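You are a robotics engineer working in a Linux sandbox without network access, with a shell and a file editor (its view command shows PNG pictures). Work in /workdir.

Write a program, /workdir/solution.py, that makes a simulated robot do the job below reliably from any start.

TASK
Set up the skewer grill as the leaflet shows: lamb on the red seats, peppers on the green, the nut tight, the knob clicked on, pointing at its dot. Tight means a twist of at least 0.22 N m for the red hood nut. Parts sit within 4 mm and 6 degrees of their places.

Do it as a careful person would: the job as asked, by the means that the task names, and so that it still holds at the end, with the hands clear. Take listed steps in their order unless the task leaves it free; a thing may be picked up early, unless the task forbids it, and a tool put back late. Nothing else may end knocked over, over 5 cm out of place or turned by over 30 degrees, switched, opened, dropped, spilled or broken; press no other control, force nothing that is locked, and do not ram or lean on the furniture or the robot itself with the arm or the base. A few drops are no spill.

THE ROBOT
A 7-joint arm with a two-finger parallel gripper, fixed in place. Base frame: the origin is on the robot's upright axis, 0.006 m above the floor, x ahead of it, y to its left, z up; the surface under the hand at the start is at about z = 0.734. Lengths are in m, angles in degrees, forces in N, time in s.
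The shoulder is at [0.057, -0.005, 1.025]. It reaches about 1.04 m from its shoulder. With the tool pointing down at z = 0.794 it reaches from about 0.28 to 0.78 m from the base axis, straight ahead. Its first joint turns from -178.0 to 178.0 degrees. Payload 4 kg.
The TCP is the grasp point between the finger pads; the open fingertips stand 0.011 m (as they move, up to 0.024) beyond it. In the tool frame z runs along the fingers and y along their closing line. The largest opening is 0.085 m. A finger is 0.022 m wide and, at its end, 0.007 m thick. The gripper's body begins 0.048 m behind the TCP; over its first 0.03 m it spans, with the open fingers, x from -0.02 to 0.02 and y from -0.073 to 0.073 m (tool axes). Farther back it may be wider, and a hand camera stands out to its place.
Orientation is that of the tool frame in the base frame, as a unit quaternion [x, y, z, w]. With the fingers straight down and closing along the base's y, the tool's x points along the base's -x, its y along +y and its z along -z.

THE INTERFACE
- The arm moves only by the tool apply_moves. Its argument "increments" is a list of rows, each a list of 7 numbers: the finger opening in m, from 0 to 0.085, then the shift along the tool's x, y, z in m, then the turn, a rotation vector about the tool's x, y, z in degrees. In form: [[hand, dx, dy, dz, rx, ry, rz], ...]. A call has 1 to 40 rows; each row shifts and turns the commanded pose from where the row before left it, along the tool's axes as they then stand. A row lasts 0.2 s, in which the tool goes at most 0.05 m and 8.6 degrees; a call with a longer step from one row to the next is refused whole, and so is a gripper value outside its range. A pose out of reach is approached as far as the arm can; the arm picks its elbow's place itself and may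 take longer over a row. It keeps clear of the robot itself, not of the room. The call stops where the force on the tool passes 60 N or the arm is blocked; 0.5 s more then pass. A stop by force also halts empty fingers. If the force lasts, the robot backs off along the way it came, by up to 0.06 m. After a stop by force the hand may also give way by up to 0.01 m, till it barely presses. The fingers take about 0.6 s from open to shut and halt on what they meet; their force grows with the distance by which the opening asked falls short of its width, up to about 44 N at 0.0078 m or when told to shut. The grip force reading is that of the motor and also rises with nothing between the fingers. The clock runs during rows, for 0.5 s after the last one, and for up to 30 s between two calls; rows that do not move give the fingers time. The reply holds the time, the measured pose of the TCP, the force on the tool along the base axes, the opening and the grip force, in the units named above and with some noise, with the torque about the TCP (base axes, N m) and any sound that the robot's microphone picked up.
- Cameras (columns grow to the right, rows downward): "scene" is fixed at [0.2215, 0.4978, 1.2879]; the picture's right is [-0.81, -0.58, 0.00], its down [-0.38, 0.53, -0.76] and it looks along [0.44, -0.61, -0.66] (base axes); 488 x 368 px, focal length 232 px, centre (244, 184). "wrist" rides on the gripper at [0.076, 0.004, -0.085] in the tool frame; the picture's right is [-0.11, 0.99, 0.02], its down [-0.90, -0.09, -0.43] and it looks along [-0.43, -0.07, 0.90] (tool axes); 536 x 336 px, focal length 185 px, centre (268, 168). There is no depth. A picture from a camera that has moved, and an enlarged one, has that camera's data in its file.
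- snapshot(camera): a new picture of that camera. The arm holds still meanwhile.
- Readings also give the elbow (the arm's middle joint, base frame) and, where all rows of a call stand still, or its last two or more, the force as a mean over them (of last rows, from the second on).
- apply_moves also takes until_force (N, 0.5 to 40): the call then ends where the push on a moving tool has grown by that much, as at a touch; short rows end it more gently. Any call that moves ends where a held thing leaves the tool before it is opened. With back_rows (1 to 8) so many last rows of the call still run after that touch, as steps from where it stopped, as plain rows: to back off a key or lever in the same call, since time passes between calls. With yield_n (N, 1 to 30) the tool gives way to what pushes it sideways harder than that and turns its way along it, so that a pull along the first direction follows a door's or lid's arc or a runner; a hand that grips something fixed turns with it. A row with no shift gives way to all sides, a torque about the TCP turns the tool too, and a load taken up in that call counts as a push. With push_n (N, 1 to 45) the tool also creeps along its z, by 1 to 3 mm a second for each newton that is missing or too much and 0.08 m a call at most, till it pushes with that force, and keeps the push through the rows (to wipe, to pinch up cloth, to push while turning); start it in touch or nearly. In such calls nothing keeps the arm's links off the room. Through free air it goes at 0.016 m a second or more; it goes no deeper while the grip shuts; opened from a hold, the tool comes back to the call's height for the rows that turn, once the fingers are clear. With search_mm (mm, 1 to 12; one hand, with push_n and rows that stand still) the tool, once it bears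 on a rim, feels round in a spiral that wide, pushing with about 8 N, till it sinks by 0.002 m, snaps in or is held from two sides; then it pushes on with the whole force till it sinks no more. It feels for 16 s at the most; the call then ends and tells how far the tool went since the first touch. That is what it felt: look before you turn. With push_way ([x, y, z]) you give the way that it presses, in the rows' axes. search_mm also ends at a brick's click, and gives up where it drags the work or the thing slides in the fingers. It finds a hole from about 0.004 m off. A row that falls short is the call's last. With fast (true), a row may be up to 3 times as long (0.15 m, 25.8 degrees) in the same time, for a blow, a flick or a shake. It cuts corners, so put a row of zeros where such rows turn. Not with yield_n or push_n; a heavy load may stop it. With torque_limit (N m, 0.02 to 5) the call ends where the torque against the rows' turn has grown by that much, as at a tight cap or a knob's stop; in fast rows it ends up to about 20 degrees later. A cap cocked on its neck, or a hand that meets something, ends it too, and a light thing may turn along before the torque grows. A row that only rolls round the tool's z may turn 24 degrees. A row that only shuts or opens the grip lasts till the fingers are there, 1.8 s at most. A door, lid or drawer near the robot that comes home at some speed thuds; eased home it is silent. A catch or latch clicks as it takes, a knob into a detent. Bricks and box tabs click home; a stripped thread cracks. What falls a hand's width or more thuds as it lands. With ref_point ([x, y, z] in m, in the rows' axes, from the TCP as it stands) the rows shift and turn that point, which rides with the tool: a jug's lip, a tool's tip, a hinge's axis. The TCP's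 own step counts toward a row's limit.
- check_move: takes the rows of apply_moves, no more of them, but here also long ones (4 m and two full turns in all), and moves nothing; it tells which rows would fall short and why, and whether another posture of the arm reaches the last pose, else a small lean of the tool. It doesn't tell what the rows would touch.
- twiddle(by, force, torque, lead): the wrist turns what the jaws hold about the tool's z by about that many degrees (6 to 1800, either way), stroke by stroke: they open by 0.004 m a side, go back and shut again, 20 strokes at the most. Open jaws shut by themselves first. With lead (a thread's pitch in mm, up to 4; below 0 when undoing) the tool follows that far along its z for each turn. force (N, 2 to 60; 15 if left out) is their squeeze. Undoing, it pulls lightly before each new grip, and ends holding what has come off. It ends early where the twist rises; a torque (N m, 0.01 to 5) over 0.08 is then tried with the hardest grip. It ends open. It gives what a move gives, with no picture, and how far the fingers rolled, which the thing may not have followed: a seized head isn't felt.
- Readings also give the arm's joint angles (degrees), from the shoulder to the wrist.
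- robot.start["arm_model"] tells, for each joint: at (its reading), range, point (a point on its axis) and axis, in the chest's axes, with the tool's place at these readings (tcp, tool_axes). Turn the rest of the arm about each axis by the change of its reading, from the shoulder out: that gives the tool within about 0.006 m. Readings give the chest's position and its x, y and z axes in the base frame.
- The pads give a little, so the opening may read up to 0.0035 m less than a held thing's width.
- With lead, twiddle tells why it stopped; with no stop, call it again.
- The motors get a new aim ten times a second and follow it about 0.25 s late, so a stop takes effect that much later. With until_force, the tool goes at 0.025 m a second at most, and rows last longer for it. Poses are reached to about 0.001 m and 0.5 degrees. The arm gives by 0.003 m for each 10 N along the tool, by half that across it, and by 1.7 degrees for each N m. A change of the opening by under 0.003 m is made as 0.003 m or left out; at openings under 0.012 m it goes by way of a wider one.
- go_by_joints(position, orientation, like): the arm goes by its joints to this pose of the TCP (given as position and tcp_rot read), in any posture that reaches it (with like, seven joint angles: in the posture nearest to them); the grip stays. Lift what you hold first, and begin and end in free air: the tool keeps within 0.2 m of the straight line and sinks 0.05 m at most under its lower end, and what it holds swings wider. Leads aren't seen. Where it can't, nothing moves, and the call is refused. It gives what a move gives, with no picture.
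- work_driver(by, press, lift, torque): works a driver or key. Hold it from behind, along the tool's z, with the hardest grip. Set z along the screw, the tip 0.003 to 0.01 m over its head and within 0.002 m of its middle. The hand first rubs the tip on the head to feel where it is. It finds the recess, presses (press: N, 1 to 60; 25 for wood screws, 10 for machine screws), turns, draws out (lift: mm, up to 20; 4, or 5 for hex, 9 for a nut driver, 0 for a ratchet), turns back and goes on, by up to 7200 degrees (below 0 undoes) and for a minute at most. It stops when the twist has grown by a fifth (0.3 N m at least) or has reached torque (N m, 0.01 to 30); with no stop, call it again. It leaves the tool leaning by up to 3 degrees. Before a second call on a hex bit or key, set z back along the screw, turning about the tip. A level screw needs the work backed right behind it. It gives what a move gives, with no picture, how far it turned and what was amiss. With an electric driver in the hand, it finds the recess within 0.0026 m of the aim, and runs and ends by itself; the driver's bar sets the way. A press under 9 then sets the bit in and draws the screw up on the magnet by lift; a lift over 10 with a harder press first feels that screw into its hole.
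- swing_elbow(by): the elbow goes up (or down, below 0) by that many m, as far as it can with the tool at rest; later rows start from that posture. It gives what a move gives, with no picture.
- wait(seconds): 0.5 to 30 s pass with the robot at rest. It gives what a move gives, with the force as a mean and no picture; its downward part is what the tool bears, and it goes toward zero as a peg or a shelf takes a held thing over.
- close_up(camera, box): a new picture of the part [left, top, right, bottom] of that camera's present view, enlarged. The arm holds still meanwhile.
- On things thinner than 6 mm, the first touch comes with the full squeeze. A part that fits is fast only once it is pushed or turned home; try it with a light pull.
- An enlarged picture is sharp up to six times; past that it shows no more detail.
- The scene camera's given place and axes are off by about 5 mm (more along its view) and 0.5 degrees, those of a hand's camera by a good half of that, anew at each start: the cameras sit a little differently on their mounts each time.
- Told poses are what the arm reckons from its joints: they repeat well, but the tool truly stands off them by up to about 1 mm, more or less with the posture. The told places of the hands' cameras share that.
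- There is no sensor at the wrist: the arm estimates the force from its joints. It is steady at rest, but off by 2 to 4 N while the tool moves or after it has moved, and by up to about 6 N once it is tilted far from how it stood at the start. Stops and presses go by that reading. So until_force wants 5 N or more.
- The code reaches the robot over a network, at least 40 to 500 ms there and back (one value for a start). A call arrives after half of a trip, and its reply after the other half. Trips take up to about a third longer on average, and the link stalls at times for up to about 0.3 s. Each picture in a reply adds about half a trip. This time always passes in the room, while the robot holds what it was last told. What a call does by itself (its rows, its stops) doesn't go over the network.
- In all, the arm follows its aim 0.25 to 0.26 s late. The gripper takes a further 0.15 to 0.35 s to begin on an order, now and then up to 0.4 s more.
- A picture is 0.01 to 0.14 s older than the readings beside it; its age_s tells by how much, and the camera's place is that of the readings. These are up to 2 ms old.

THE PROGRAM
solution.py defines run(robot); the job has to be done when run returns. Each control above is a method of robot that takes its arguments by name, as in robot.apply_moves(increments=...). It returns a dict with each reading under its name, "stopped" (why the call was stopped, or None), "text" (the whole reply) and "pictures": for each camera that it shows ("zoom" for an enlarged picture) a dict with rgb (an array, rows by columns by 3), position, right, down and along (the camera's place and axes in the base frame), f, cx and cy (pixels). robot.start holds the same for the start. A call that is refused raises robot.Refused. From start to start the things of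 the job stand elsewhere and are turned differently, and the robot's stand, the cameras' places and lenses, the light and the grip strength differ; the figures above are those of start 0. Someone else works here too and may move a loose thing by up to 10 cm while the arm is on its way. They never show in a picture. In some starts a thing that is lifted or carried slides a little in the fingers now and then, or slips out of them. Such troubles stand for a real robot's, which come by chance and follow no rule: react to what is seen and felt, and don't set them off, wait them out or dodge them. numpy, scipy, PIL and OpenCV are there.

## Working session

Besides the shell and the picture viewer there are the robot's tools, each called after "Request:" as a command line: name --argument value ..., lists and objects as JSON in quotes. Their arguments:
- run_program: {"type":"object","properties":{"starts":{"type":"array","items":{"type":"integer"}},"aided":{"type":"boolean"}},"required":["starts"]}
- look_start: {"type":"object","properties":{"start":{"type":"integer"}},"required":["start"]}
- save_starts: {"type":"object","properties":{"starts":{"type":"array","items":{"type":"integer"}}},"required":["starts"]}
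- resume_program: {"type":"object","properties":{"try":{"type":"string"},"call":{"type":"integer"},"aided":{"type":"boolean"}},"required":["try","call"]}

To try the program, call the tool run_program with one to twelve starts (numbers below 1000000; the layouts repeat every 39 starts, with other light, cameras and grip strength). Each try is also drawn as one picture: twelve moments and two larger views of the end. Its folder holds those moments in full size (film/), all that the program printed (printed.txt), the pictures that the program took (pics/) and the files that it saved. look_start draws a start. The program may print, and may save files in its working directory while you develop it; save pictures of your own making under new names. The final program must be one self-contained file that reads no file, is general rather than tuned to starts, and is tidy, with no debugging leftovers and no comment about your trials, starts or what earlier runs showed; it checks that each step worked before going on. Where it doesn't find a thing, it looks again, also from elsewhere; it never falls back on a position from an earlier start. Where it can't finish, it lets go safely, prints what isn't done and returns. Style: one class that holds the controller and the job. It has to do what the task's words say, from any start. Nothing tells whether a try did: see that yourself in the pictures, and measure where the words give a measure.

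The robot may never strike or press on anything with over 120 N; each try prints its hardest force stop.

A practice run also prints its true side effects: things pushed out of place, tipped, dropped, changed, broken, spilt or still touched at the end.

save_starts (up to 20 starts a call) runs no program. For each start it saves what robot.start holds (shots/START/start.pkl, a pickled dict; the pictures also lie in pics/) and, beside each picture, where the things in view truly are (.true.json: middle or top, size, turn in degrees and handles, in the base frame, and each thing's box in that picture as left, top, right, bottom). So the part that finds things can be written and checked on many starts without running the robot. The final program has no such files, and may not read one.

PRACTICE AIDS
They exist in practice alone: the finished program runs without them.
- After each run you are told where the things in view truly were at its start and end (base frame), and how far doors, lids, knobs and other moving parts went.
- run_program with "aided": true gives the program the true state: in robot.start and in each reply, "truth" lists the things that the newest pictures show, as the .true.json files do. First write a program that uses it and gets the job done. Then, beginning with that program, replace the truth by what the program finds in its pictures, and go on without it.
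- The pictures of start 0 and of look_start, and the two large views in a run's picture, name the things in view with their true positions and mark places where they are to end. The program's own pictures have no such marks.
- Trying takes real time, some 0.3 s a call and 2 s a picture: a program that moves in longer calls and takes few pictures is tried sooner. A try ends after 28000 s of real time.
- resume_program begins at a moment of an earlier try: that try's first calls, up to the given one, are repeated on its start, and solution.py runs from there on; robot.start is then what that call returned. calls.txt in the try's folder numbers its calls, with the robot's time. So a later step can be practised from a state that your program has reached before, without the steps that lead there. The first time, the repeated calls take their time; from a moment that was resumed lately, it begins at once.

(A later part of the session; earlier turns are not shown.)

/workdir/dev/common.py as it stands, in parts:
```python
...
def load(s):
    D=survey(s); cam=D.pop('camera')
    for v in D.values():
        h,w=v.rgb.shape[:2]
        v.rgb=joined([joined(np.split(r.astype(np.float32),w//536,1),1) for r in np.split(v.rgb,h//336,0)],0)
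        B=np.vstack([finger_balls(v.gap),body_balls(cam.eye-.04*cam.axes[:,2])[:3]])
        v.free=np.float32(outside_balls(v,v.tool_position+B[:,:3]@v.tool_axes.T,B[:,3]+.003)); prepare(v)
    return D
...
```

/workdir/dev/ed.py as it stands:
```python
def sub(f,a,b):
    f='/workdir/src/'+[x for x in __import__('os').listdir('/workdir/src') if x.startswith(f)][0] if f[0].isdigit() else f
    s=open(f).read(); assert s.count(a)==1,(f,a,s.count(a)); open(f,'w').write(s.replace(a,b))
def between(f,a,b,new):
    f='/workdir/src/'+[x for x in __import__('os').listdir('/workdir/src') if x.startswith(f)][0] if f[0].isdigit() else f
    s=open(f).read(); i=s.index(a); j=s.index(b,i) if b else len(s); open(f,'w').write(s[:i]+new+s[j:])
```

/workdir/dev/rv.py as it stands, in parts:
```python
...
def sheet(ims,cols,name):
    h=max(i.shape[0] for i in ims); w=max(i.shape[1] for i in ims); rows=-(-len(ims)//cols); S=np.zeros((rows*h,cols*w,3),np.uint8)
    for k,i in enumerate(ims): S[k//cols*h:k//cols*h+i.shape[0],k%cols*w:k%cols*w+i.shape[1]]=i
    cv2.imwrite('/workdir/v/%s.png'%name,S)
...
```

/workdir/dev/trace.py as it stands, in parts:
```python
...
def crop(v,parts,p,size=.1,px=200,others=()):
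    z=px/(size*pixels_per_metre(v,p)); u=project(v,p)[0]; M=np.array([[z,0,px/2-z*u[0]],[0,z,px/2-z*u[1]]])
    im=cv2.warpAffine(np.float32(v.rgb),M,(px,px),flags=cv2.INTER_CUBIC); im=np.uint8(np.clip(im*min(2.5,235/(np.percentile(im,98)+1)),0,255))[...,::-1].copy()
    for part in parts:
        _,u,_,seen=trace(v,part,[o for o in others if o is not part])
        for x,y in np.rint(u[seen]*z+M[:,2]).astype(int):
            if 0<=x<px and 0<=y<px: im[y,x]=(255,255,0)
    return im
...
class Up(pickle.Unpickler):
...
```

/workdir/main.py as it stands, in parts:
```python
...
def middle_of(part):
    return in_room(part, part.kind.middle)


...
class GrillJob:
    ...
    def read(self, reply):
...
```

Request:
run_program --starts '[9,17,20,8,35]'

```text
start 9: the program ran to its end; ended at 1532 s after 854 calls; force stops 0; side effects: none; picture: runs/021_start9/film.png
truly, at the start (base frame, m): skewer grill middle [0.431, 0.116, 0.848], turned -73.0 degrees; drip cup middle [0.297, 0.423, 0.761], turned 7.0 degrees; drip cup middle [0.32, 0.357, 0.761], turned 101.0 degrees; drip cup middle [0.287, 0.264, 0.757], turned -72.0 degrees; drip cup middle [0.42, 0.484, 0.761], turned -49.0 degrees; drip cup middle [0.357, 0.415, 0.761], turned -97.0 degrees; drip cup middle [0.367, 0.353, 0.761], turned -73.0 degrees; lamb skewer middle [0.572, -0.042, 0.819], turned -86.0 degrees; pepper skewer middle [0.582, -0.176, 0.819], turned -86.0 degrees; lamb skewer middle [0.639, -0.102, 0.75], turned -153.0 degrees; pepper skewer middle [0.66, -0.243, 0.752], turned 148.0 degrees; lamb skewer middle [0.578, -0.131, 0.819], turned -86.0 degrees; pepper skewer middle [0.57, -0.337, 0.751], turned 75.0 degrees; heater guard middle [0.549, 0.347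, 0.81], turned 37.0 degrees; grill hood middle [0.393, -0.123, 0.76], turned 110.0 degrees; red hood nut middle [0.473, 0.383, 0.757], turned 134.0 degrees
truly, at the end (base frame, m): skewer grill middle [0.431, 0.116, 0.848], turned -73.0 degrees; drip cup middle [0.517, 0.11, 0.79], turned 89.0 degrees; drip cup middle [0.394, 0.139, 0.79], turned -93.0 degrees; drip cup middle [0.413, 0.077, 0.79], turned -32.0 degrees; drip cup middle [0.5, 0.169, 0.79], turned -94.0 degrees; drip cup middle [0.474, 0.064, 0.79], turned -137.0 degrees; lamb skewer middle [0.476, 0.061, 0.853], turned -62.0 degrees; pepper skewer middle [0.517, 0.106, 0.853], turned 112.0 degrees; lamb skewer middle [0.396, 0.135, 0.853], turned 141.0 degrees; pepper skewer middle [0.413, 0.081, 0.853], turned -143.0 degrees; lamb skewer middle [0.498, 0.173, 0.853], turned -50.0 degrees; heater guard middle [0.456, 0.124, 0.839], turned 5.0 degrees; grill hood middle [0.455, 0.123, 0.936], turned 107.0 degrees; red hood nut middle [0.456, 0.124, 0.962], turned 65.0 degrees; orange timer knob middle [0.336, 0.087, 0.778], turned -73.0 degrees; skewer board middle [0.455, -0.165, 0.754], turned -86.0 degrees
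Mishap: the cup met something over its place.
Mishap: the pepper skewer did not go home.
The grill is set up.

start 17: the program ran to its end; ended at 1595 s after 821 calls; force stops 1, the hardest at 60 N; side effects: none; picture: runs/021_start17/film.png
truly, at the start (base frame, m): skewer grill middle [0.378, 0.204, 0.86], turned -65.0 degrees; drip cup middle [0.274, 0.54, 0.769], turned 107.0 degrees; drip cup middle [0.283, 0.457, 0.769], turned 163.0 degrees; drip cup middle [0.253, 0.365, 0.764], turned -83.0 degrees; drip cup middle [0.358, 0.553, 0.769], turned -170.0 degrees; drip cup middle [0.345, 0.487, 0.769], turned 15.0 degrees; drip cup middle [0.407, 0.398, 0.769], turned -29.0 degrees; lamb skewer middle [0.598, -0.048, 0.83], turned -111.0 degrees; pepper skewer middle [0.585, -0.096, 0.83], turned -93.0 degrees; lamb skewer middle [0.643, 0.034, 0.759], turned 16.0 degrees; pepper skewer middle [0.569, 0.087, 0.83], turned -44.0 degrees; lamb skewer middle [0.589, 0.0, 0.83], turned -79.0 degrees; pepper skewer middle [0.671, -0.187, 0.759], turned 120.0 degrees; heater guard middle [0.551, 0.608, 0.81], turned 164.0 degrees; grill hood middle [0.364, -0.11, 0.768], turned -81.0 degrees; red hood nut middle [0.545, 0.453, 0.765], turned -178.0 degrees
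truly, at the end (base frame, m): skewer grill middle [0.378, 0.204, 0.86], turned -65.0 degrees; drip cup middle [0.337, 0.221, 0.8], turned -136.0 degrees; drip cup middle [0.439, 0.271, 0.8], turned 137.0 degrees; drip cup middle [0.366, 0.162, 0.8], turned -165.0 degrees; drip cup middle [0.43, 0.158, 0.8], turned -157.0 degrees; drip cup middle [0.375, 0.275, 0.8], turned -36.0 degrees; drip cup middle [0.468, 0.212, 0.8], turned -28.0 degrees; lamb skewer middle [0.441, 0.268, 0.865], turned -60.0 degrees; pepper skewer middle [0.469, 0.208, 0.865], turned -68.0 degrees; lamb skewer middle [0.334, 0.224, 0.865], turned 17.0 degrees; pepper skewer middle [0.375, 0.279, 0.865], turned 165.0 degrees; lamb skewer middle [0.431, 0.154, 0.865], turned -51.0 degrees; pepper skewer middle [0.367, 0.158, 0.865], turned 5.0 degrees; heater guard middle [0.401, 0.217, 0.851], turned -178.0 degrees; grill hood middle [0.401, 0.215, 0.951], turned -25.0 degrees; red hood nut middle [0.402, 0.216, 0.978], turned 174.0 degrees
Mishap: things near the lamb skewer are not where they were.
Mishap: the arm has no free way.
The grill is set up.

start 20: the program ran to its end; ended at 1406 s after 733 calls; force stops 0; side effects: none; picture: runs/021_start20/film.png
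truly, at the start (base frame, m): skewer grill middle [0.44, 0.148, 0.855], turned 124.0 degrees; drip cup middle [0.325, 0.494, 0.771], turned 78.0 degrees; drip cup middle [0.403, 0.423, 0.771], turned 149.0 degrees; drip cup middle [0.419, 0.33, 0.771], turned -172.0 degrees; drip cup middle [0.397, 0.51, 0.771], turned 62.0 degrees; drip cup middle [0.481, 0.432, 0.771], turned -167.0 degrees; drip cup middle [0.484, 0.327, 0.771], turned -126.0 degrees; lamb skewer middle [0.625, -0.011, 0.771], turned 11.0 degrees; pepper skewer middle [0.756, -0.127, 0.763], turned 47.0 degrees; lamb skewer middle [0.742, -0.012, 0.762], turned 15.0 degrees; pepper skewer middle [0.665, -0.126, 0.795], turned -54.0 degrees; lamb skewer middle [0.677, -0.075, 0.827], turned -79.0 degrees; pepper skewer middle [0.642, -0.258, 0.767], turned 46.0 degrees; heater guard middle [0.524, 0.522, 0.818], turned 143.0 degrees; grill hood middle [0.43, -0.158, 0.77], turned -89.0 degrees; red hood nut middle [0.617, 0.364, 0.767], turned 103.0 degrees
truly, at the end (base frame, m): skewer grill middle [0.44, 0.148, 0.855], turned 124.0 degrees; drip cup middle [0.455, 0.085, 0.799], turned -21.0 degrees; drip cup middle [0.395, 0.079, 0.799], turned -23.0 degrees; drip cup middle [0.386, 0.185, 0.799], turned -146.0 degrees; drip cup middle [0.446, 0.189, 0.799], turned 0.0 degrees; drip cup middle [0.591, -0.4, 0.727], turned -174.0 degrees; drip cup middle [0.481, 0.139, 0.799], turned -161.0 degrees; lamb skewer middle [0.625, -0.011, 0.771], turned 11.0 degrees; pepper skewer middle [0.756, -0.127, 0.763], turned 47.0 degrees; lamb skewer middle [0.742, -0.012, 0.762], turned 15.0 degrees; pepper skewer middle [0.665, -0.126, 0.795], turned -54.0 degrees; lamb skewer middle [0.677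, -0.075, 0.827], turned -79.0 degrees; pepper skewer middle [0.642, -0.258, 0.767], turned 46.0 degrees; heater guard middle [0.524, 0.522, 0.818], turned 143.0 degrees; grill hood middle [0.43, -0.158, 0.77], turned -89.0 degrees; red hood nut middle [0.617, 0.364, 0.767], turned 103.0 degrees
Mishap: the cup was not gripped.
Mishap: the cup cannot be fitted as it is held.
Mishap: the cup cannot be fitted as it is held.
Mishap: things near the cup are not where they were.
Mishap: things near the cup are not where they were.
Mishap: things near the cup are not where they were.
Mishap: things near the cup are not where they were.
Not done: cup, guard, pepper skewer, lamb skewer, pepper skewer, lamb skewer, pepper skewer, lamb skewer, hood, nut, knob

start 8: the program ran to its end; ended at 1678 s after 917 calls; force stops 0; side effects: none; picture: runs/021_start8/film.png
truly, at the start (base frame, m): skewer grill middle [0.467, 0.058, 0.865], turned -86.0 degrees; drip cup middle [0.468, 0.433, 0.775], turned 164.0 degrees; drip cup middle [0.427, 0.316, 0.775], turned 27.0 degrees; drip cup middle [0.427, 0.252, 0.775], turned 121.0 degrees; drip cup middle [0.584, 0.412, 0.775], turned -108.0 degrees; drip cup middle [0.503, 0.317, 0.775], turned 33.0 degrees; drip cup middle [0.553, 0.21, 0.775], turned -45.0 degrees; lamb skewer middle [0.657, -0.12, 0.764], turned -60.0 degrees; pepper skewer middle [0.51, -0.264, 0.835], turned -108.0 degrees; lamb skewer middle [0.443, -0.177, 0.774], turned 20.0 degrees; pepper skewer middle [0.495, -0.31, 0.835], turned -141.0 degrees; lamb skewer middle [0.569, -0.254, 0.764], turned -29.0 degrees; pepper skewer middle [0.487, -0.356, 0.835], turned -121.0 degrees; heater guard middle [0.722, 0.333, 0.815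], turned -72.0 degrees; grill hood middle [0.328, -0.301, 0.774], turned 28.0 degrees; red hood nut middle [0.609, 0.3, 0.77], turned -120.0 degrees
truly, at the end (base frame, m): skewer grill middle [0.467, 0.058, 0.865], turned -86.0 degrees; drip cup middle [0.436, 0.087, 0.805], turned -71.0 degrees; drip cup middle [0.498, -0.005, 0.805], turned -30.0 degrees; drip cup middle [0.552, 0.032, 0.805], turned 129.0 degrees; drip cup middle [0.44, 0.022, 0.805], turned 15.0 degrees; drip cup middle [0.548, 0.095, 0.805], turned -50.0 degrees; lamb skewer middle [0.499, -0.01, 0.869], turned 89.0 degrees; pepper skewer middle [0.439, 0.027, 0.869], turned -58.0 degrees; lamb skewer middle [0.545, 0.1, 0.869], turned -19.0 degrees; lamb skewer middle [0.433, 0.092, 0.869], turned 13.0 degrees; pepper skewer middle [0.553, 0.029, 0.87], turned -65.0 degrees; heater guard middle [0.493, 0.06, 0.855], turned -56.0 degrees; grill hood middle [0.493, 0.059, 0.955], turned 125.0 degrees; red hood nut middle [0.494, 0.06, 0.982], turned 60.0 degrees; orange timer knob middle [0.364, 0.05, 0.793], turned -85.0 degrees; skewer board middle [0.39, -0.21, 0.768], turned -104.0 degrees
Mishap: things near the pepper skewer are not where they were.
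Mishap: the lamb skewer slipped out of the fingers.
Mishap: the lamb skewer slipped out of the fingers.
Mishap: things near the knob are not where they were.
The grill is set up.

start 35: the program ran to its end; ended at 1555 s after 927 calls; force stops 0; side effects: none; picture: runs/021_start35/film.png
truly, at the start (base frame, m): skewer grill middle [0.582, 0.161, 0.868], turned -101.0 degrees; drip cup middle [0.354, 0.489, 0.771], turned 125.0 degrees; drip cup middle [0.41, 0.415, 0.775], turned 127.0 degrees; drip cup middle [0.434, 0.325, 0.775], turned 121.0 degrees; drip cup middle [0.452, 0.512, 0.775], turned 130.0 degrees; drip cup middle [0.495, 0.445, 0.775], turned -103.0 degrees; drip cup middle [0.504, 0.348, 0.775], turned -176.0 degrees; lamb skewer middle [0.684, -0.007, 0.838], turned -104.0 degrees; pepper skewer middle [0.691, -0.154, 0.838], turned -87.0 degrees; lamb skewer middle [0.737, -0.041, 0.765], turned -173.0 degrees; pepper skewer middle [0.64, -0.227, 0.777], turned 179.0 degrees; lamb skewer middle [0.685, -0.056, 0.806], turned -51.0 degrees; pepper skewer middle [0.755, -0.243, 0.767], turned 174.0 degrees; heater guard middle [0.611, 0.618, 0.776], turned -174.0 degrees; grill hood middle [0.472, -0.136, 0.775], turned 30.0 degrees; red hood nut middle [0.563, 0.364, 0.77], turned 41.0 degrees
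truly, at the end (base frame, m): skewer grill middle [0.582, 0.162, 0.868], turned -101.0 degrees; drip cup middle [0.559, 0.199, 0.807], turned -153.0 degrees; drip cup middle [0.623, 0.222, 0.807], turned -120.0 degrees; drip cup middle [0.661, 0.113, 0.807], turned 77.0 degrees; drip cup middle [0.598, 0.09, 0.807], turned -127.0 degrees; drip cup middle [0.546, 0.135, 0.807], turned -95.0 degrees; drip cup middle [0.672, 0.18, 0.807], turned 140.0 degrees; lamb skewer middle [0.673, 0.176, 0.873], turned -76.0 degrees; pepper skewer middle [0.663, 0.11, 0.873], turned -47.0 degrees; pepper skewer middle [0.62, 0.226, 0.873], turned -107.0 degrees; lamb skewer middle [0.594, 0.093, 0.873], turned 27.0 degrees; pepper skewer middle [0.545, 0.14, 0.873], turned -91.0 degrees; heater guard middle [0.609, 0.156, 0.859], turned -112.0 degrees; grill hood middle [0.609, 0.157, 0.961], turned 111.0 degrees; red hood nut middle [0.609, 0.156, 0.988], turned -165.0 degrees; orange timer knob middle [0.478, 0.181, 0.795], turned -101.0 degrees
Mishap: no lamb skewer can be gripped.
The grill is set up.
```

```bash
cd /workdir; sort -k2 -n /tmp/mem.txt | tail -1; sort -k3 -n /tmp/mem.txt | tail -1; ./lg $(ls runs | grep ^021)
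```

```text
15:02:15 2861 5.24
15:03:25 2703 6.87
== 021_start17 1968/1565 refused 0
#65 15 parts lea:0.46/31 boa:0.43/0 cup:0.49/1 cup:0.48/1 cup:0.46/2 cup:0.45/1
#125 found lamb [0.598 -0.05 0.826] 0.58 2
#125 found lamb [0.589 -0.002 0.827] 0.57 2
#125 found lamb [0.64 0.036 0.761] 0.48 95
#125 found pepper [0.673 -0.185 0.762] 0.66 92
#125 found pepper [0.584 -0.101 0.825] 0.51 6
#125 found pepper [0.571 0.087 0.825] 0.48 3
#125 found hood [0.364 -0.111 0.77] 0.55 1
#125 found guard [0.552 0.606 0.809] 0.64 1
#125 found nut [0.545 0.452 0.763] 0.68 3
#125 found knob [0.527 0.421 0.762] 0.63 3
#125 found cup [0.408 0.397 0.768] 0.62 2
#125 found cup [0.346 0.487 0.768] 0.53 2
#125 found cup [0.359 0.552 0.77] 0.52 2
#125 found cup [0.284 0.457 0.767] 0.51 0
#125 found cup [0.275 0.54 0.769] 0.45 2
#125 found cup [0.254 0.365 0.762] 0.43 21
  ok: cup@125
#155 sits cup 0.49 [0.33 -0.347 0.718] 0.95
  ok: cup@155 cup@184 cup@209
#239 sits cup 0.5 [0.473 0.433 0.392] 1.12
  ok: cup@239 cup@266
call 289 apply_moves {'stopped': 'stopped in row 3: the force on the tool passed its limit at 60 N (the readings are from after the stop); the commanded pose is now the measured one', 'stops
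call 290 apply_moves {'stops so far': '1, the hardest at 60 N'} F [-0.2, 2.5, 0.5]
call 291 apply_moves {'stops so far': '1, the hardest at 60 N'} F [0.9, 1.8, 0.9]
call 292 wait {'stops so far': '1, the hardest at 60 N'} F [0.6, 1.8, 0.9]
  ok: gua@293
call 294 go_by_joints {'stops so far': '1, the hardest at 60 N'} F [0.6, 1.8, -1.3]
call 295 go_by_joints {'stops so far': '1, the hardest at 60 N'} F [-0.3, 0.3, 0.4]
call 296 apply_moves {'stops so far': '1, the hardest at 60 N'} F [0.4, 0.4, 0.6]
...
call 795 apply_moves {'stops so far': '1, the hardest at 60 N'} F [-3.0, 0.1, 22.3]
call 797 apply_moves {'stops so far': '1, the hardest at 60 N'} F [-1.4, 0.7, 2.0]
call 798 apply_moves {'stops so far': '1, the hardest at 60 N'} F [0.3, 0.9, 0.1]
call 799 wait {'stops so far': '1, the hardest at 60 N'} F [0.5, 0.9, 0.0]
call 801 go_by_joints {'stops so far': '1, the hardest at 60 N'} F [-1.4, 0.2, 0.8]
call 802 go_by_joints {'stops so far': '1, the hardest at 60 N'} F [-0.2, 2.9, -0.9]
call 803 wait {'stops so far': '1, the hardest at 60 N'} F [-0.3, 2.7, -0.6]
#803 END [] cpu 311 mem 696
call 804 go_by_joints {'stops so far': '1, the hardest at 60 N'} F [-2.0, 1.6, 1.5]
call 805 wait {'stops so far': '1, the hardest at 60 N'} F [-2.0, 1.5, 1.4]
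call 810 go_by_joints {'stops so far': '1, the hardest at 60 N'} F [-1.4, -2.9, 0.1]
call 811 wait {'stops so far': '1, the hardest at 60 N'} F [-1.5, -2.6, 0.3]
call 816 go_by_joints {'stops so far': '1, the hardest at 60 N'} F [-1.3, 0.4, 1.5]
call 817 wait {'stops so far': '1, the hardest at 60 N'} F [-1.1, 0.5, 1.3]
== 021_start20 2098/1406 refused 31
call 47 apply_moves {'out of reach, approached as far as the arm can': "row 5 (row 5: the arm would meet the robot's body; short by 0.008 m and 5.0 degrees)"} F [-2.7, -3.9, -0.9]
call 51 apply_moves {'out of reach, approached as far as the arm can': "row 1 (row 1: the arm would meet the robot's body; short by 0.006 m and 2.0 degrees)"} F [0.1, -2.1, -0.9]
call 55 apply_moves {'out of reach, approached as far as the arm can': "row 1 (row 1: the arm would meet the robot's body; short by 0.012 m and 2.0 degrees)"} F [-0.7, -1.5, 0.4]
call 62 apply_moves {'out of reach, approached as far as the arm can': "row 1 (row 1: the arm would meet the robot's body; short by 0.007 m and 2.0 degrees)"} F [-0.4, -0.5, -0.3]
call 66 apply_moves {'out of reach, approached as far as the arm can': "row 1 (row 1: the arm would meet the robot's body; short by 0.007 m and 1.0 degrees)"} F [-0.1, -1.8, 0.2]
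#84 16 parts boa:0.48/0 pep:0.47/64
  ok: cup@84
#95 MISHAP the cup was not gripped
#138 found cup [0.409 0.359 0.771] 0.67 0
#138 found cup [0.484 0.327 0.77] 0.67 0
#138 found cup [0.403 0.423 0.771] 0.66 0
#138 found cup [0.481 0.432 0.77] 0.66 0
  ok: cup@138 cup@164 cup@189 cup@215 cup@241 cup@268
#281 hold 0.78 [-7.8 0.3 -22.3] [0.2 45.1 -0.3]
#281 MISHAP the cup cannot be fitted as it is held
#308 found cup [0.357 0.522 0.766] 0.65 24
#351 found guard [0.524 0.522 0.818] 0.68 0
#351 found nut [0.617 0.364 0.765] 0.76 1
#351 found knob [0.585 0.45 0.765] 0.74 1
#351 found cup [0.357 0.522 0.766] 0.57 24
  ok: cup@351
#364 hold 0.76 [-7.2 0.4 -23.] [0.1 44.1 -0.1]
#364 MISHAP the cup cannot be fitted as it is held
#432 found guard [0.524 0.522 0.818] 0.73 0
#469 found lamb [0.679 -0.075 0.823] 0.69 2
#469 found lamb [0.625 -0.008 0.771] 0.58 89
#469 found lamb [0.739 -0.009 0.764] 0.57 96
#469 found pepper [0.645 -0.263 0.763] 0.65 77
#469 found pepper [0.759 -0.129 0.76] 0.58 88
#469 found pepper [0.664 -0.129 0.791] 0.5 64
...
  ok: cup*@614
#620 pregrasp 0.33 0.07 [0.5 -0.7 1.8]
#620 MISHAP things near the cup are not where they were
#700 found lamb [0.68 -0.075 0.823] 0.7 3
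#700 found lamb [0.625 -0.007 0.771] 0.6 89
#700 found lamb [0.738 -0.008 0.765] 0.57 96
#700 found pepper [0.644 -0.262 0.763] 0.63 77
#700 found pepper [0.76 -0.128 0.76] 0.6 88
#700 found pepper [0.663 -0.129 0.793] 0.5 69
#700 found hood [0.43 -0.158 0.769] 0.64 0
#700 found guard [0.524 0.522 0.818] 0.69 0
#700 found nut [0.617 0.364 0.766] 0.82 3
#700 found knob [0.585 0.45 0.767] 0.7 1
#702 END ['cup', 'guard', 'pepper', 'lamb', 'pepper', 'lamb', 'pepper', 'lamb', 'hood', 'nut', 'knob'] cpu 479 mem 674
== 021_start35 1879/1526 refused 6
#64 14 parts 
#124 found lamb [0.686 -0.006 0.832] 0.67 3
#124 found lamb [0.68 -0.056 0.805] 0.65 88
#124 found pepper [0.638 -0.222 0.781] 0.62 97
#124 found pepper [0.751 -0.24 0.771] 0.6 98
#124 found pepper [0.692 -0.153 0.833] 0.57 2
#124 found hood [0.471 -0.135 0.775] 0.61 1
#124 found guard [0.611 0.619 0.775] 0.56 89
#124 found nut [0.563 0.365 0.769] 0.73 3
#124 found knob [0.628 0.383 0.77] 0.73 3
#124 found cup [0.505 0.349 0.774] 0.68 0
#124 found cup [0.435 0.325 0.774] 0.66 1
#124 found cup [0.41 0.416 0.774] 0.65 0
#124 found cup [0.452 0.513 0.774] 0.59 1
#124 found cup [0.354 0.49 0.772] 0.56 22
#124 found cup [0.495 0.445 0.775] 0.55 0
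  ok: cup@124 cup@153 cup@183 cup@211 cup@237 cup@263 gua@288 lam@317
#340 point 0.48 [-10.1 1.3 0.4]
  ok: pep@355 pep@390
#394 pregrasp 0.57 0.45 [0.196 0.513 -0.944]
  ok: lam*@424
#466 found lamb [0.402 0.425 0.774] 0.7 92
  ok: lam@466
#496 height 31.0
#509 height 31.58
  ok: pep*@531
#538 pregrasp 0.57 0.49 [0.5 0.3 -1.5]
#570 found pepper [0.49 -0.348 0.766] 0.74 94
  ok: pep@570
#606 MISHAP no lamb can be gripped
#687 found lamb [0.739 -0.045 0.765] 0.58 85
#687 found hood [0.472 -0.135 0.774] 0.62 0
#687 found nut [0.562 0.365 0.769] 0.78 2
#687 found knob [0.628 0.384 0.769] 0.7 3
  ok: lam*@687
#701 hold 0.48 [-2.2 0.3 2.5] [0. 0. 0.]
#727 found lamb [0.417 0.419 0.774] 0.69 88
  ok: lam@727 hoo@791
#820 height 28.48
call 821 apply_moves {'stopped': 'stopped in row 6: it sank and bears again, or is held from two sides; the commanded pose is now the measured one', 'the tool went since the first touch': [-
#822 searched 0.48
  ok: nut@829 r1950 kno@868
#888 grill 0.28 516 [1.1 -0.6 -0.]
#902 END [] cpu 276 mem 661
== 021_start8 1963/1648 refused 4
#64 16 parts lam:0.38/95
  ok: cup@64
#68 pregrasp 0.59 0.43 [-0.015 -0.081 -0.022]
#88 sits cup 0.5 [-0.741 -0.752 0.501] 0.8
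  ok: cup@88 cup@116 cup@144
#161 hold 0.5 [-0.515 -0.011 0.586] [0.015 -0.285 -0.006]
  ok: cup@171 cup@197 gua@221 pep@253
#259 pregrasp 0.55 0.41 [0.137 0.452 0.546]
#259 MISHAP things near the pepper are not where they were
#302 found lamb [0.571 -0.256 0.76] 0.4 97
#302 found pepper [0.493 -0.311 0.829] 0.61 1
#302 found pepper [0.512 -0.263 0.829] 0.61 1
#302 found pepper [0.487 -0.359 0.829] 0.6 2
#302 found hood [0.329 -0.301 0.773] 0.61 0
  ok: pep@302 pep@334 pep@370 lam@406
#412 pregrasp 0.49 0.38 [0.317 0.421 -0.09]
  ok: lam*@440
#481 found lamb [0.423 0.318 0.774] 0.68 87
  ok: lam@481 lam*@523
#530 pregrasp 0.41 0.49 [0.167 0.529 0.951]
call 536 apply_moves {'stopped': 'stopped in row 1: the held thing left the tool; the commanded pose is now the measured one'} F [1.2, -0.6, -0.3]
#537 MISHAP the lamb slipped out of the fingers
#579 found lamb [0.577 -0.243 0.763] 0.62 88
  ok: lam*@579
call 593 apply_moves {'stopped': 'stopped in row 1: the held thing left the tool; the commanded pose is now the measured one'} F [1.1, 1.1, -1.3]
#593 MISHAP the lamb slipped out of the fingers
#636 found lamb [0.574 -0.241 0.763] 0.61 88
  ok: lam@636 hoo@698 nut@735 r2324 kno*@775
#814 found knob [0.502 0.317 0.768] 0.72 1
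  ok: kno@814
#818 pregrasp 0.69 0.34 [-0.05 -0.033 0.252]
#818 MISHAP things near the knob are not where they were
#861 found knob [0.502 0.317 0.769] 0.68 0
  ok: kno@861
#873 hold 0.83 [0.002 0.038 -0.208] [0.4 3.2 -0.4]
#879 grill 0.39 520 [1.8 -0.1 0.]
#882 height 11.97
call 883 apply_moves {'stopped': 'stopped in row 6: it sank and bears again, or is held from two sides; the commanded pose is now the measured one', 'the tool went since the first touch': [-
#884 searched 2.76
#894 END [] cpu 244 mem 692
== 021_start9 1842/1499 refused 3
#65 16 parts lea:0.47/31 cup:0.47/28
  ok: cup@65 cup@92 cup@119 cup@145 cup@172 cup@198
#217 hold 0.82 [-9.1 -0.1 -20.5] [-0.2 36.7 0.2]
#219 MISHAP the cup met something over its place
#246 found cup [0.349 0.461 0.761] 0.61 0
  ok: cup@288 gua@313 lam@344 pep@378 lam@414
#440 grill 0.43 1006 [-0.1 1.8 0.]
  ok: pep@450 lam@486 pep@520
#538 point 0.8 [-15.3 -0.5 2.1]
#544 grill 0.46 630 [0.2 1.9 0.]
#547 height 30.74
#563 height 31.4
#575 grill 0.48 564 [-0. 2.1 0.]
#578 height 31.28
#579 MISHAP the pepper did not go home
#606 found pepper [0.296 0.426 0.76] 0.57 88
  ok: pep@648
#656 pregrasp 0.55 0.49 [-0.029 0.014 -0.017]
  ok: hoo@713 nut@749
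#768 grill 0.34 374 [-0.328 0.484 0.]
  ok: r1808 kno@789
#817 height 10.74
call 818 apply_moves {'stopped': 'stopped in row 6: it sank and bears again, or is held from two sides; the commanded pose is now the measured one', 'the tool went since the first touch': [-
#819 searched 2.97
#830 END [] cpu 209 mem 702
```

```bash
cd /workdir && python3 - <<'E'
exec(open('dev/ed.py').read())
sub('lg',"        if w[0]=='REFUSED': ref+=1; continue\n","        if w[0]=='REFUSED': ref+=1; continue\n        l=re.sub(r\"(, )?'stops so far': '[^']*'(, )?\",'',l); l=l.replace('; the commanded pose is now the measured one','').replace('it sank and bears again, or is held from two sides','sank').replace('the tool went since the first touch','went').replace('apply_moves ','').replace(\"'stopped': 'stopped in \",\"'\")\n        if '{}' in l or \"{'stopped': 'touch'}\" in l: continue\n        if k=='found' and v[3]>.48: seq+=' +'+w[2][0]; continue\n")
sub('lg',"k=='pregrasp' and v[1]>.5","k=='pregrasp' and v[1]>.38")
sub('lg',"((v[0]>.5 and sum","((v[0]>.45 and sum")
sub('lg',"k=='hold' and v[0]>.5","k=='hold' and v[0]>.45")
E
./lg 021_start17 | tail -n +6; ./tx 021_start17 285 290 | cut -c1-210; cat > /tmp/a.py <<'E'
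exec(open('dev/rv.py').read())
ims=[]
for r,n in (('021_start20',281),('021_start9',217)):
    fs=sorted(glob.glob('runs/%s/fit%04d_*.pkl'%(r,n))); ps=[Up(f).load() for f in fs]; print([round(p[-1].score,2) for p in ps],ps[0][1].axes[:,2])
    for p in (ps[0],max(ps,key=lambda p:p[-1].score)): ims.append(crop(p[0][-1],[p[-1]],middle_of(p[-1]),.085,300))
sheet(ims,4,'a')
E
python3 /tmp/a.py; ./lg -a 198 219 021_start9
```

```text
#125 found pepper [0.571 0.087 0.825] 0.48 3
  ok: +h +g +n +k +c +c +c +c
#125 found cup [0.275 0.54 0.769] 0.45 2
#125 found cup [0.254 0.365 0.762] 0.43 21
  ok: cup@125 cup@155 cup@184 cup@209 cup@239 cup@266
call 289 {'row 3: the force on the tool passed its limit at 60 N (the readings are from after the stop)'} F [0.0, 2.3, 0.7]
  ok: gua@293 lam@322
#344 point 0.5 [-3.4 1.6 0.]
  ok: pep@359
#372 hold 0.73 [-1.9 -0.8 4.6] [0. -0. -0.]
#383 grill 0.33 716 [0.2 1.2 0.]
  ok: lam@393 pep@428 pep@464
#479 hold 0.7 [-2. -0.6 4.5] [0. 0. -0.]
  ok: lam@499
#505 pregrasp 0.42 0.37 [0.259 -0.863 -0.545]
#505 MISHAP things near the lamb are not where they were
  ok: +l lam@549
#579 height 3.79
  ok: hoo@610
#648 sits hood 0.64 [-0.1 -0. 3.] 0.15
  ok: nut@648
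#667 grill 0.28 368 [0.351 0.27 0.]
  ok: r2526 kno@688
#700 MISHAP the arm has no free way
  ok: +k
#749 inspect 0.36 [0.304 0.47 0.] 0.02
  ok: +k kno@768
#791 height 11.73
call 792 {'row 6: sank', 'went': [-0.0021, 0.0002, -0.0089]} F [-0.9, -0.5, 1.5]
#793 searched 2.84
#803 END [] cpu 311 mem 696
286 mv {(8, [0.0, 0.0006, -0.0002, 0.0017, -0.1612, 0.0397, 0.051]), 'until_force': 6} time_s: 513.1 position: [0.367, 0.1597, 0.8294] force: [-1.3, 0.0, 0.6] torque: [-0.09, -0.37, 0.12] gap: 0.0461 force: 41.
287 wait {'seconds': 0.5} time_s: 514.4 position: [0.3671, 0.1597, 0.8297] force: [-1.5, 0.1, 0.3] torque: [-0.1, -0.38, 0.1] gap: 0.0461 force: 41.1 
288 mv {(7, [0.0, 0.0006, -0.0001, 0.0017, 0.0, 0.0, 0.0]), 'until_force': 6} time_s: 516.7 position: [0.3665, 0.1597, 0.8179] force: [-2.3, 1.6, 3.7] torque: [-0.17, -0.14, 0.16] gap: 0.0461 force: 41.4 
289 mv {(5, [0.0, 0.0005, -0.0001, 0.0017, 0.0, 0.0, 0.0]), 'until_force': 6} time_s: 518.1 position: [0.3663, 0.1598, 0.8155] force: [0.0, 2.3, 0.7] torque: [-0.39, -0.26, 0.02] gap: 0.0461 force: 41.4 stops s
290 mv {(1, [0.0551, 0.0, 0.0, 0.0, 0.0, 0.0, 0.0])} time_s: 519.5 position: [0.3662, 0.1598, 0.8156] force: [-0.2, 2.5, 0.5] torque: [-0.42, -0.25, 0.02] gap: 0.0556 force: 0.0 stops so far: 1, the hardest at 
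== 021_start9 1842/1499 refused 0
#198 sits cup 0.8 [0.5 0. 1.3] 0.3
#198 PLAN cup [0.294 0.265 0.744] -5.75 [0.055 -0.032 0.04] [-0.5 0. -0.866]
#206 pregrasp 0.5 0.6 [-0.102 -0.058 0.254]
#213 hold 0.53 [-1. 0.1 1.] [0.117 -0.633 -0.067]
#217 hold 0.82 [-9.1 -0.1 -20.5] [-0.2 36.7 0.2]
#218 grill 0.43 845 [0.916 -0.864 0.]
call 219 apply_moves {'stopped': 'touch'} F [-0.2, 0.6, -1.0]
#219 MISHAP the cup met something over its place
call 225 apply_moves {'stopped': 'touch'} F [1.0, -1.9, -0.3]Traceback (most recent call last):
  File "/tmp/a.py", line 4, in <module>
    fs=sorted(glob.glob('runs/%s/fit%04d_*.pkl'%(r,n))); ps=[Up(f).load() for f in fs]; print([round(p[-1].score,2) for p in ps],ps[0][1].axes[:,2])
                                                                                                                                 ~~^^^
IndexError: list index out of range
```

View /workdir/v/a.png

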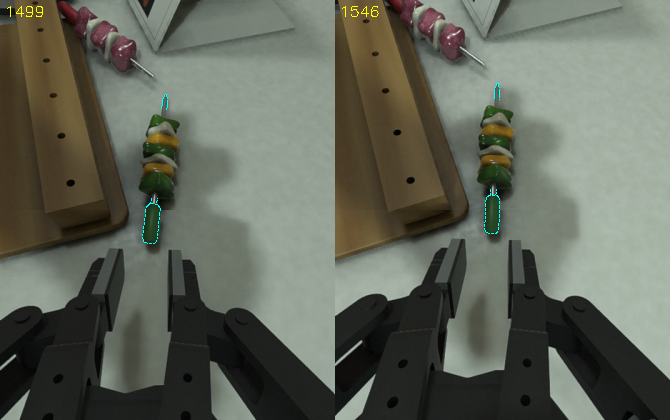

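```bash
cd /workdir; ls; wc -l src/*.py; ls runs | tail -12
```

```text
__pycache__
base.py
dev
dv.sh
lg
main.py
mk.sh
pics
runs
shots
solution.py
src
start0
tools.py
tx
v
    30 src/00_head.py
   249 src/10_geometry.py
   116 src/20_pictures.py
    89 src/30_shapes.py
   155 src/35_parts.py
    96 src/40_fit.py
   366 src/45_search.py
   276 src/50_arm.py
   148 src/60_survey.py
   121 src/65_plan.py
   278 src/70_job.py
  1924 total
015_start0
016_start0
017_start0
018_start0
019_start0
020_start1
020_start11
021_start17
021_start20
021_start35
021_start8
021_start9
```

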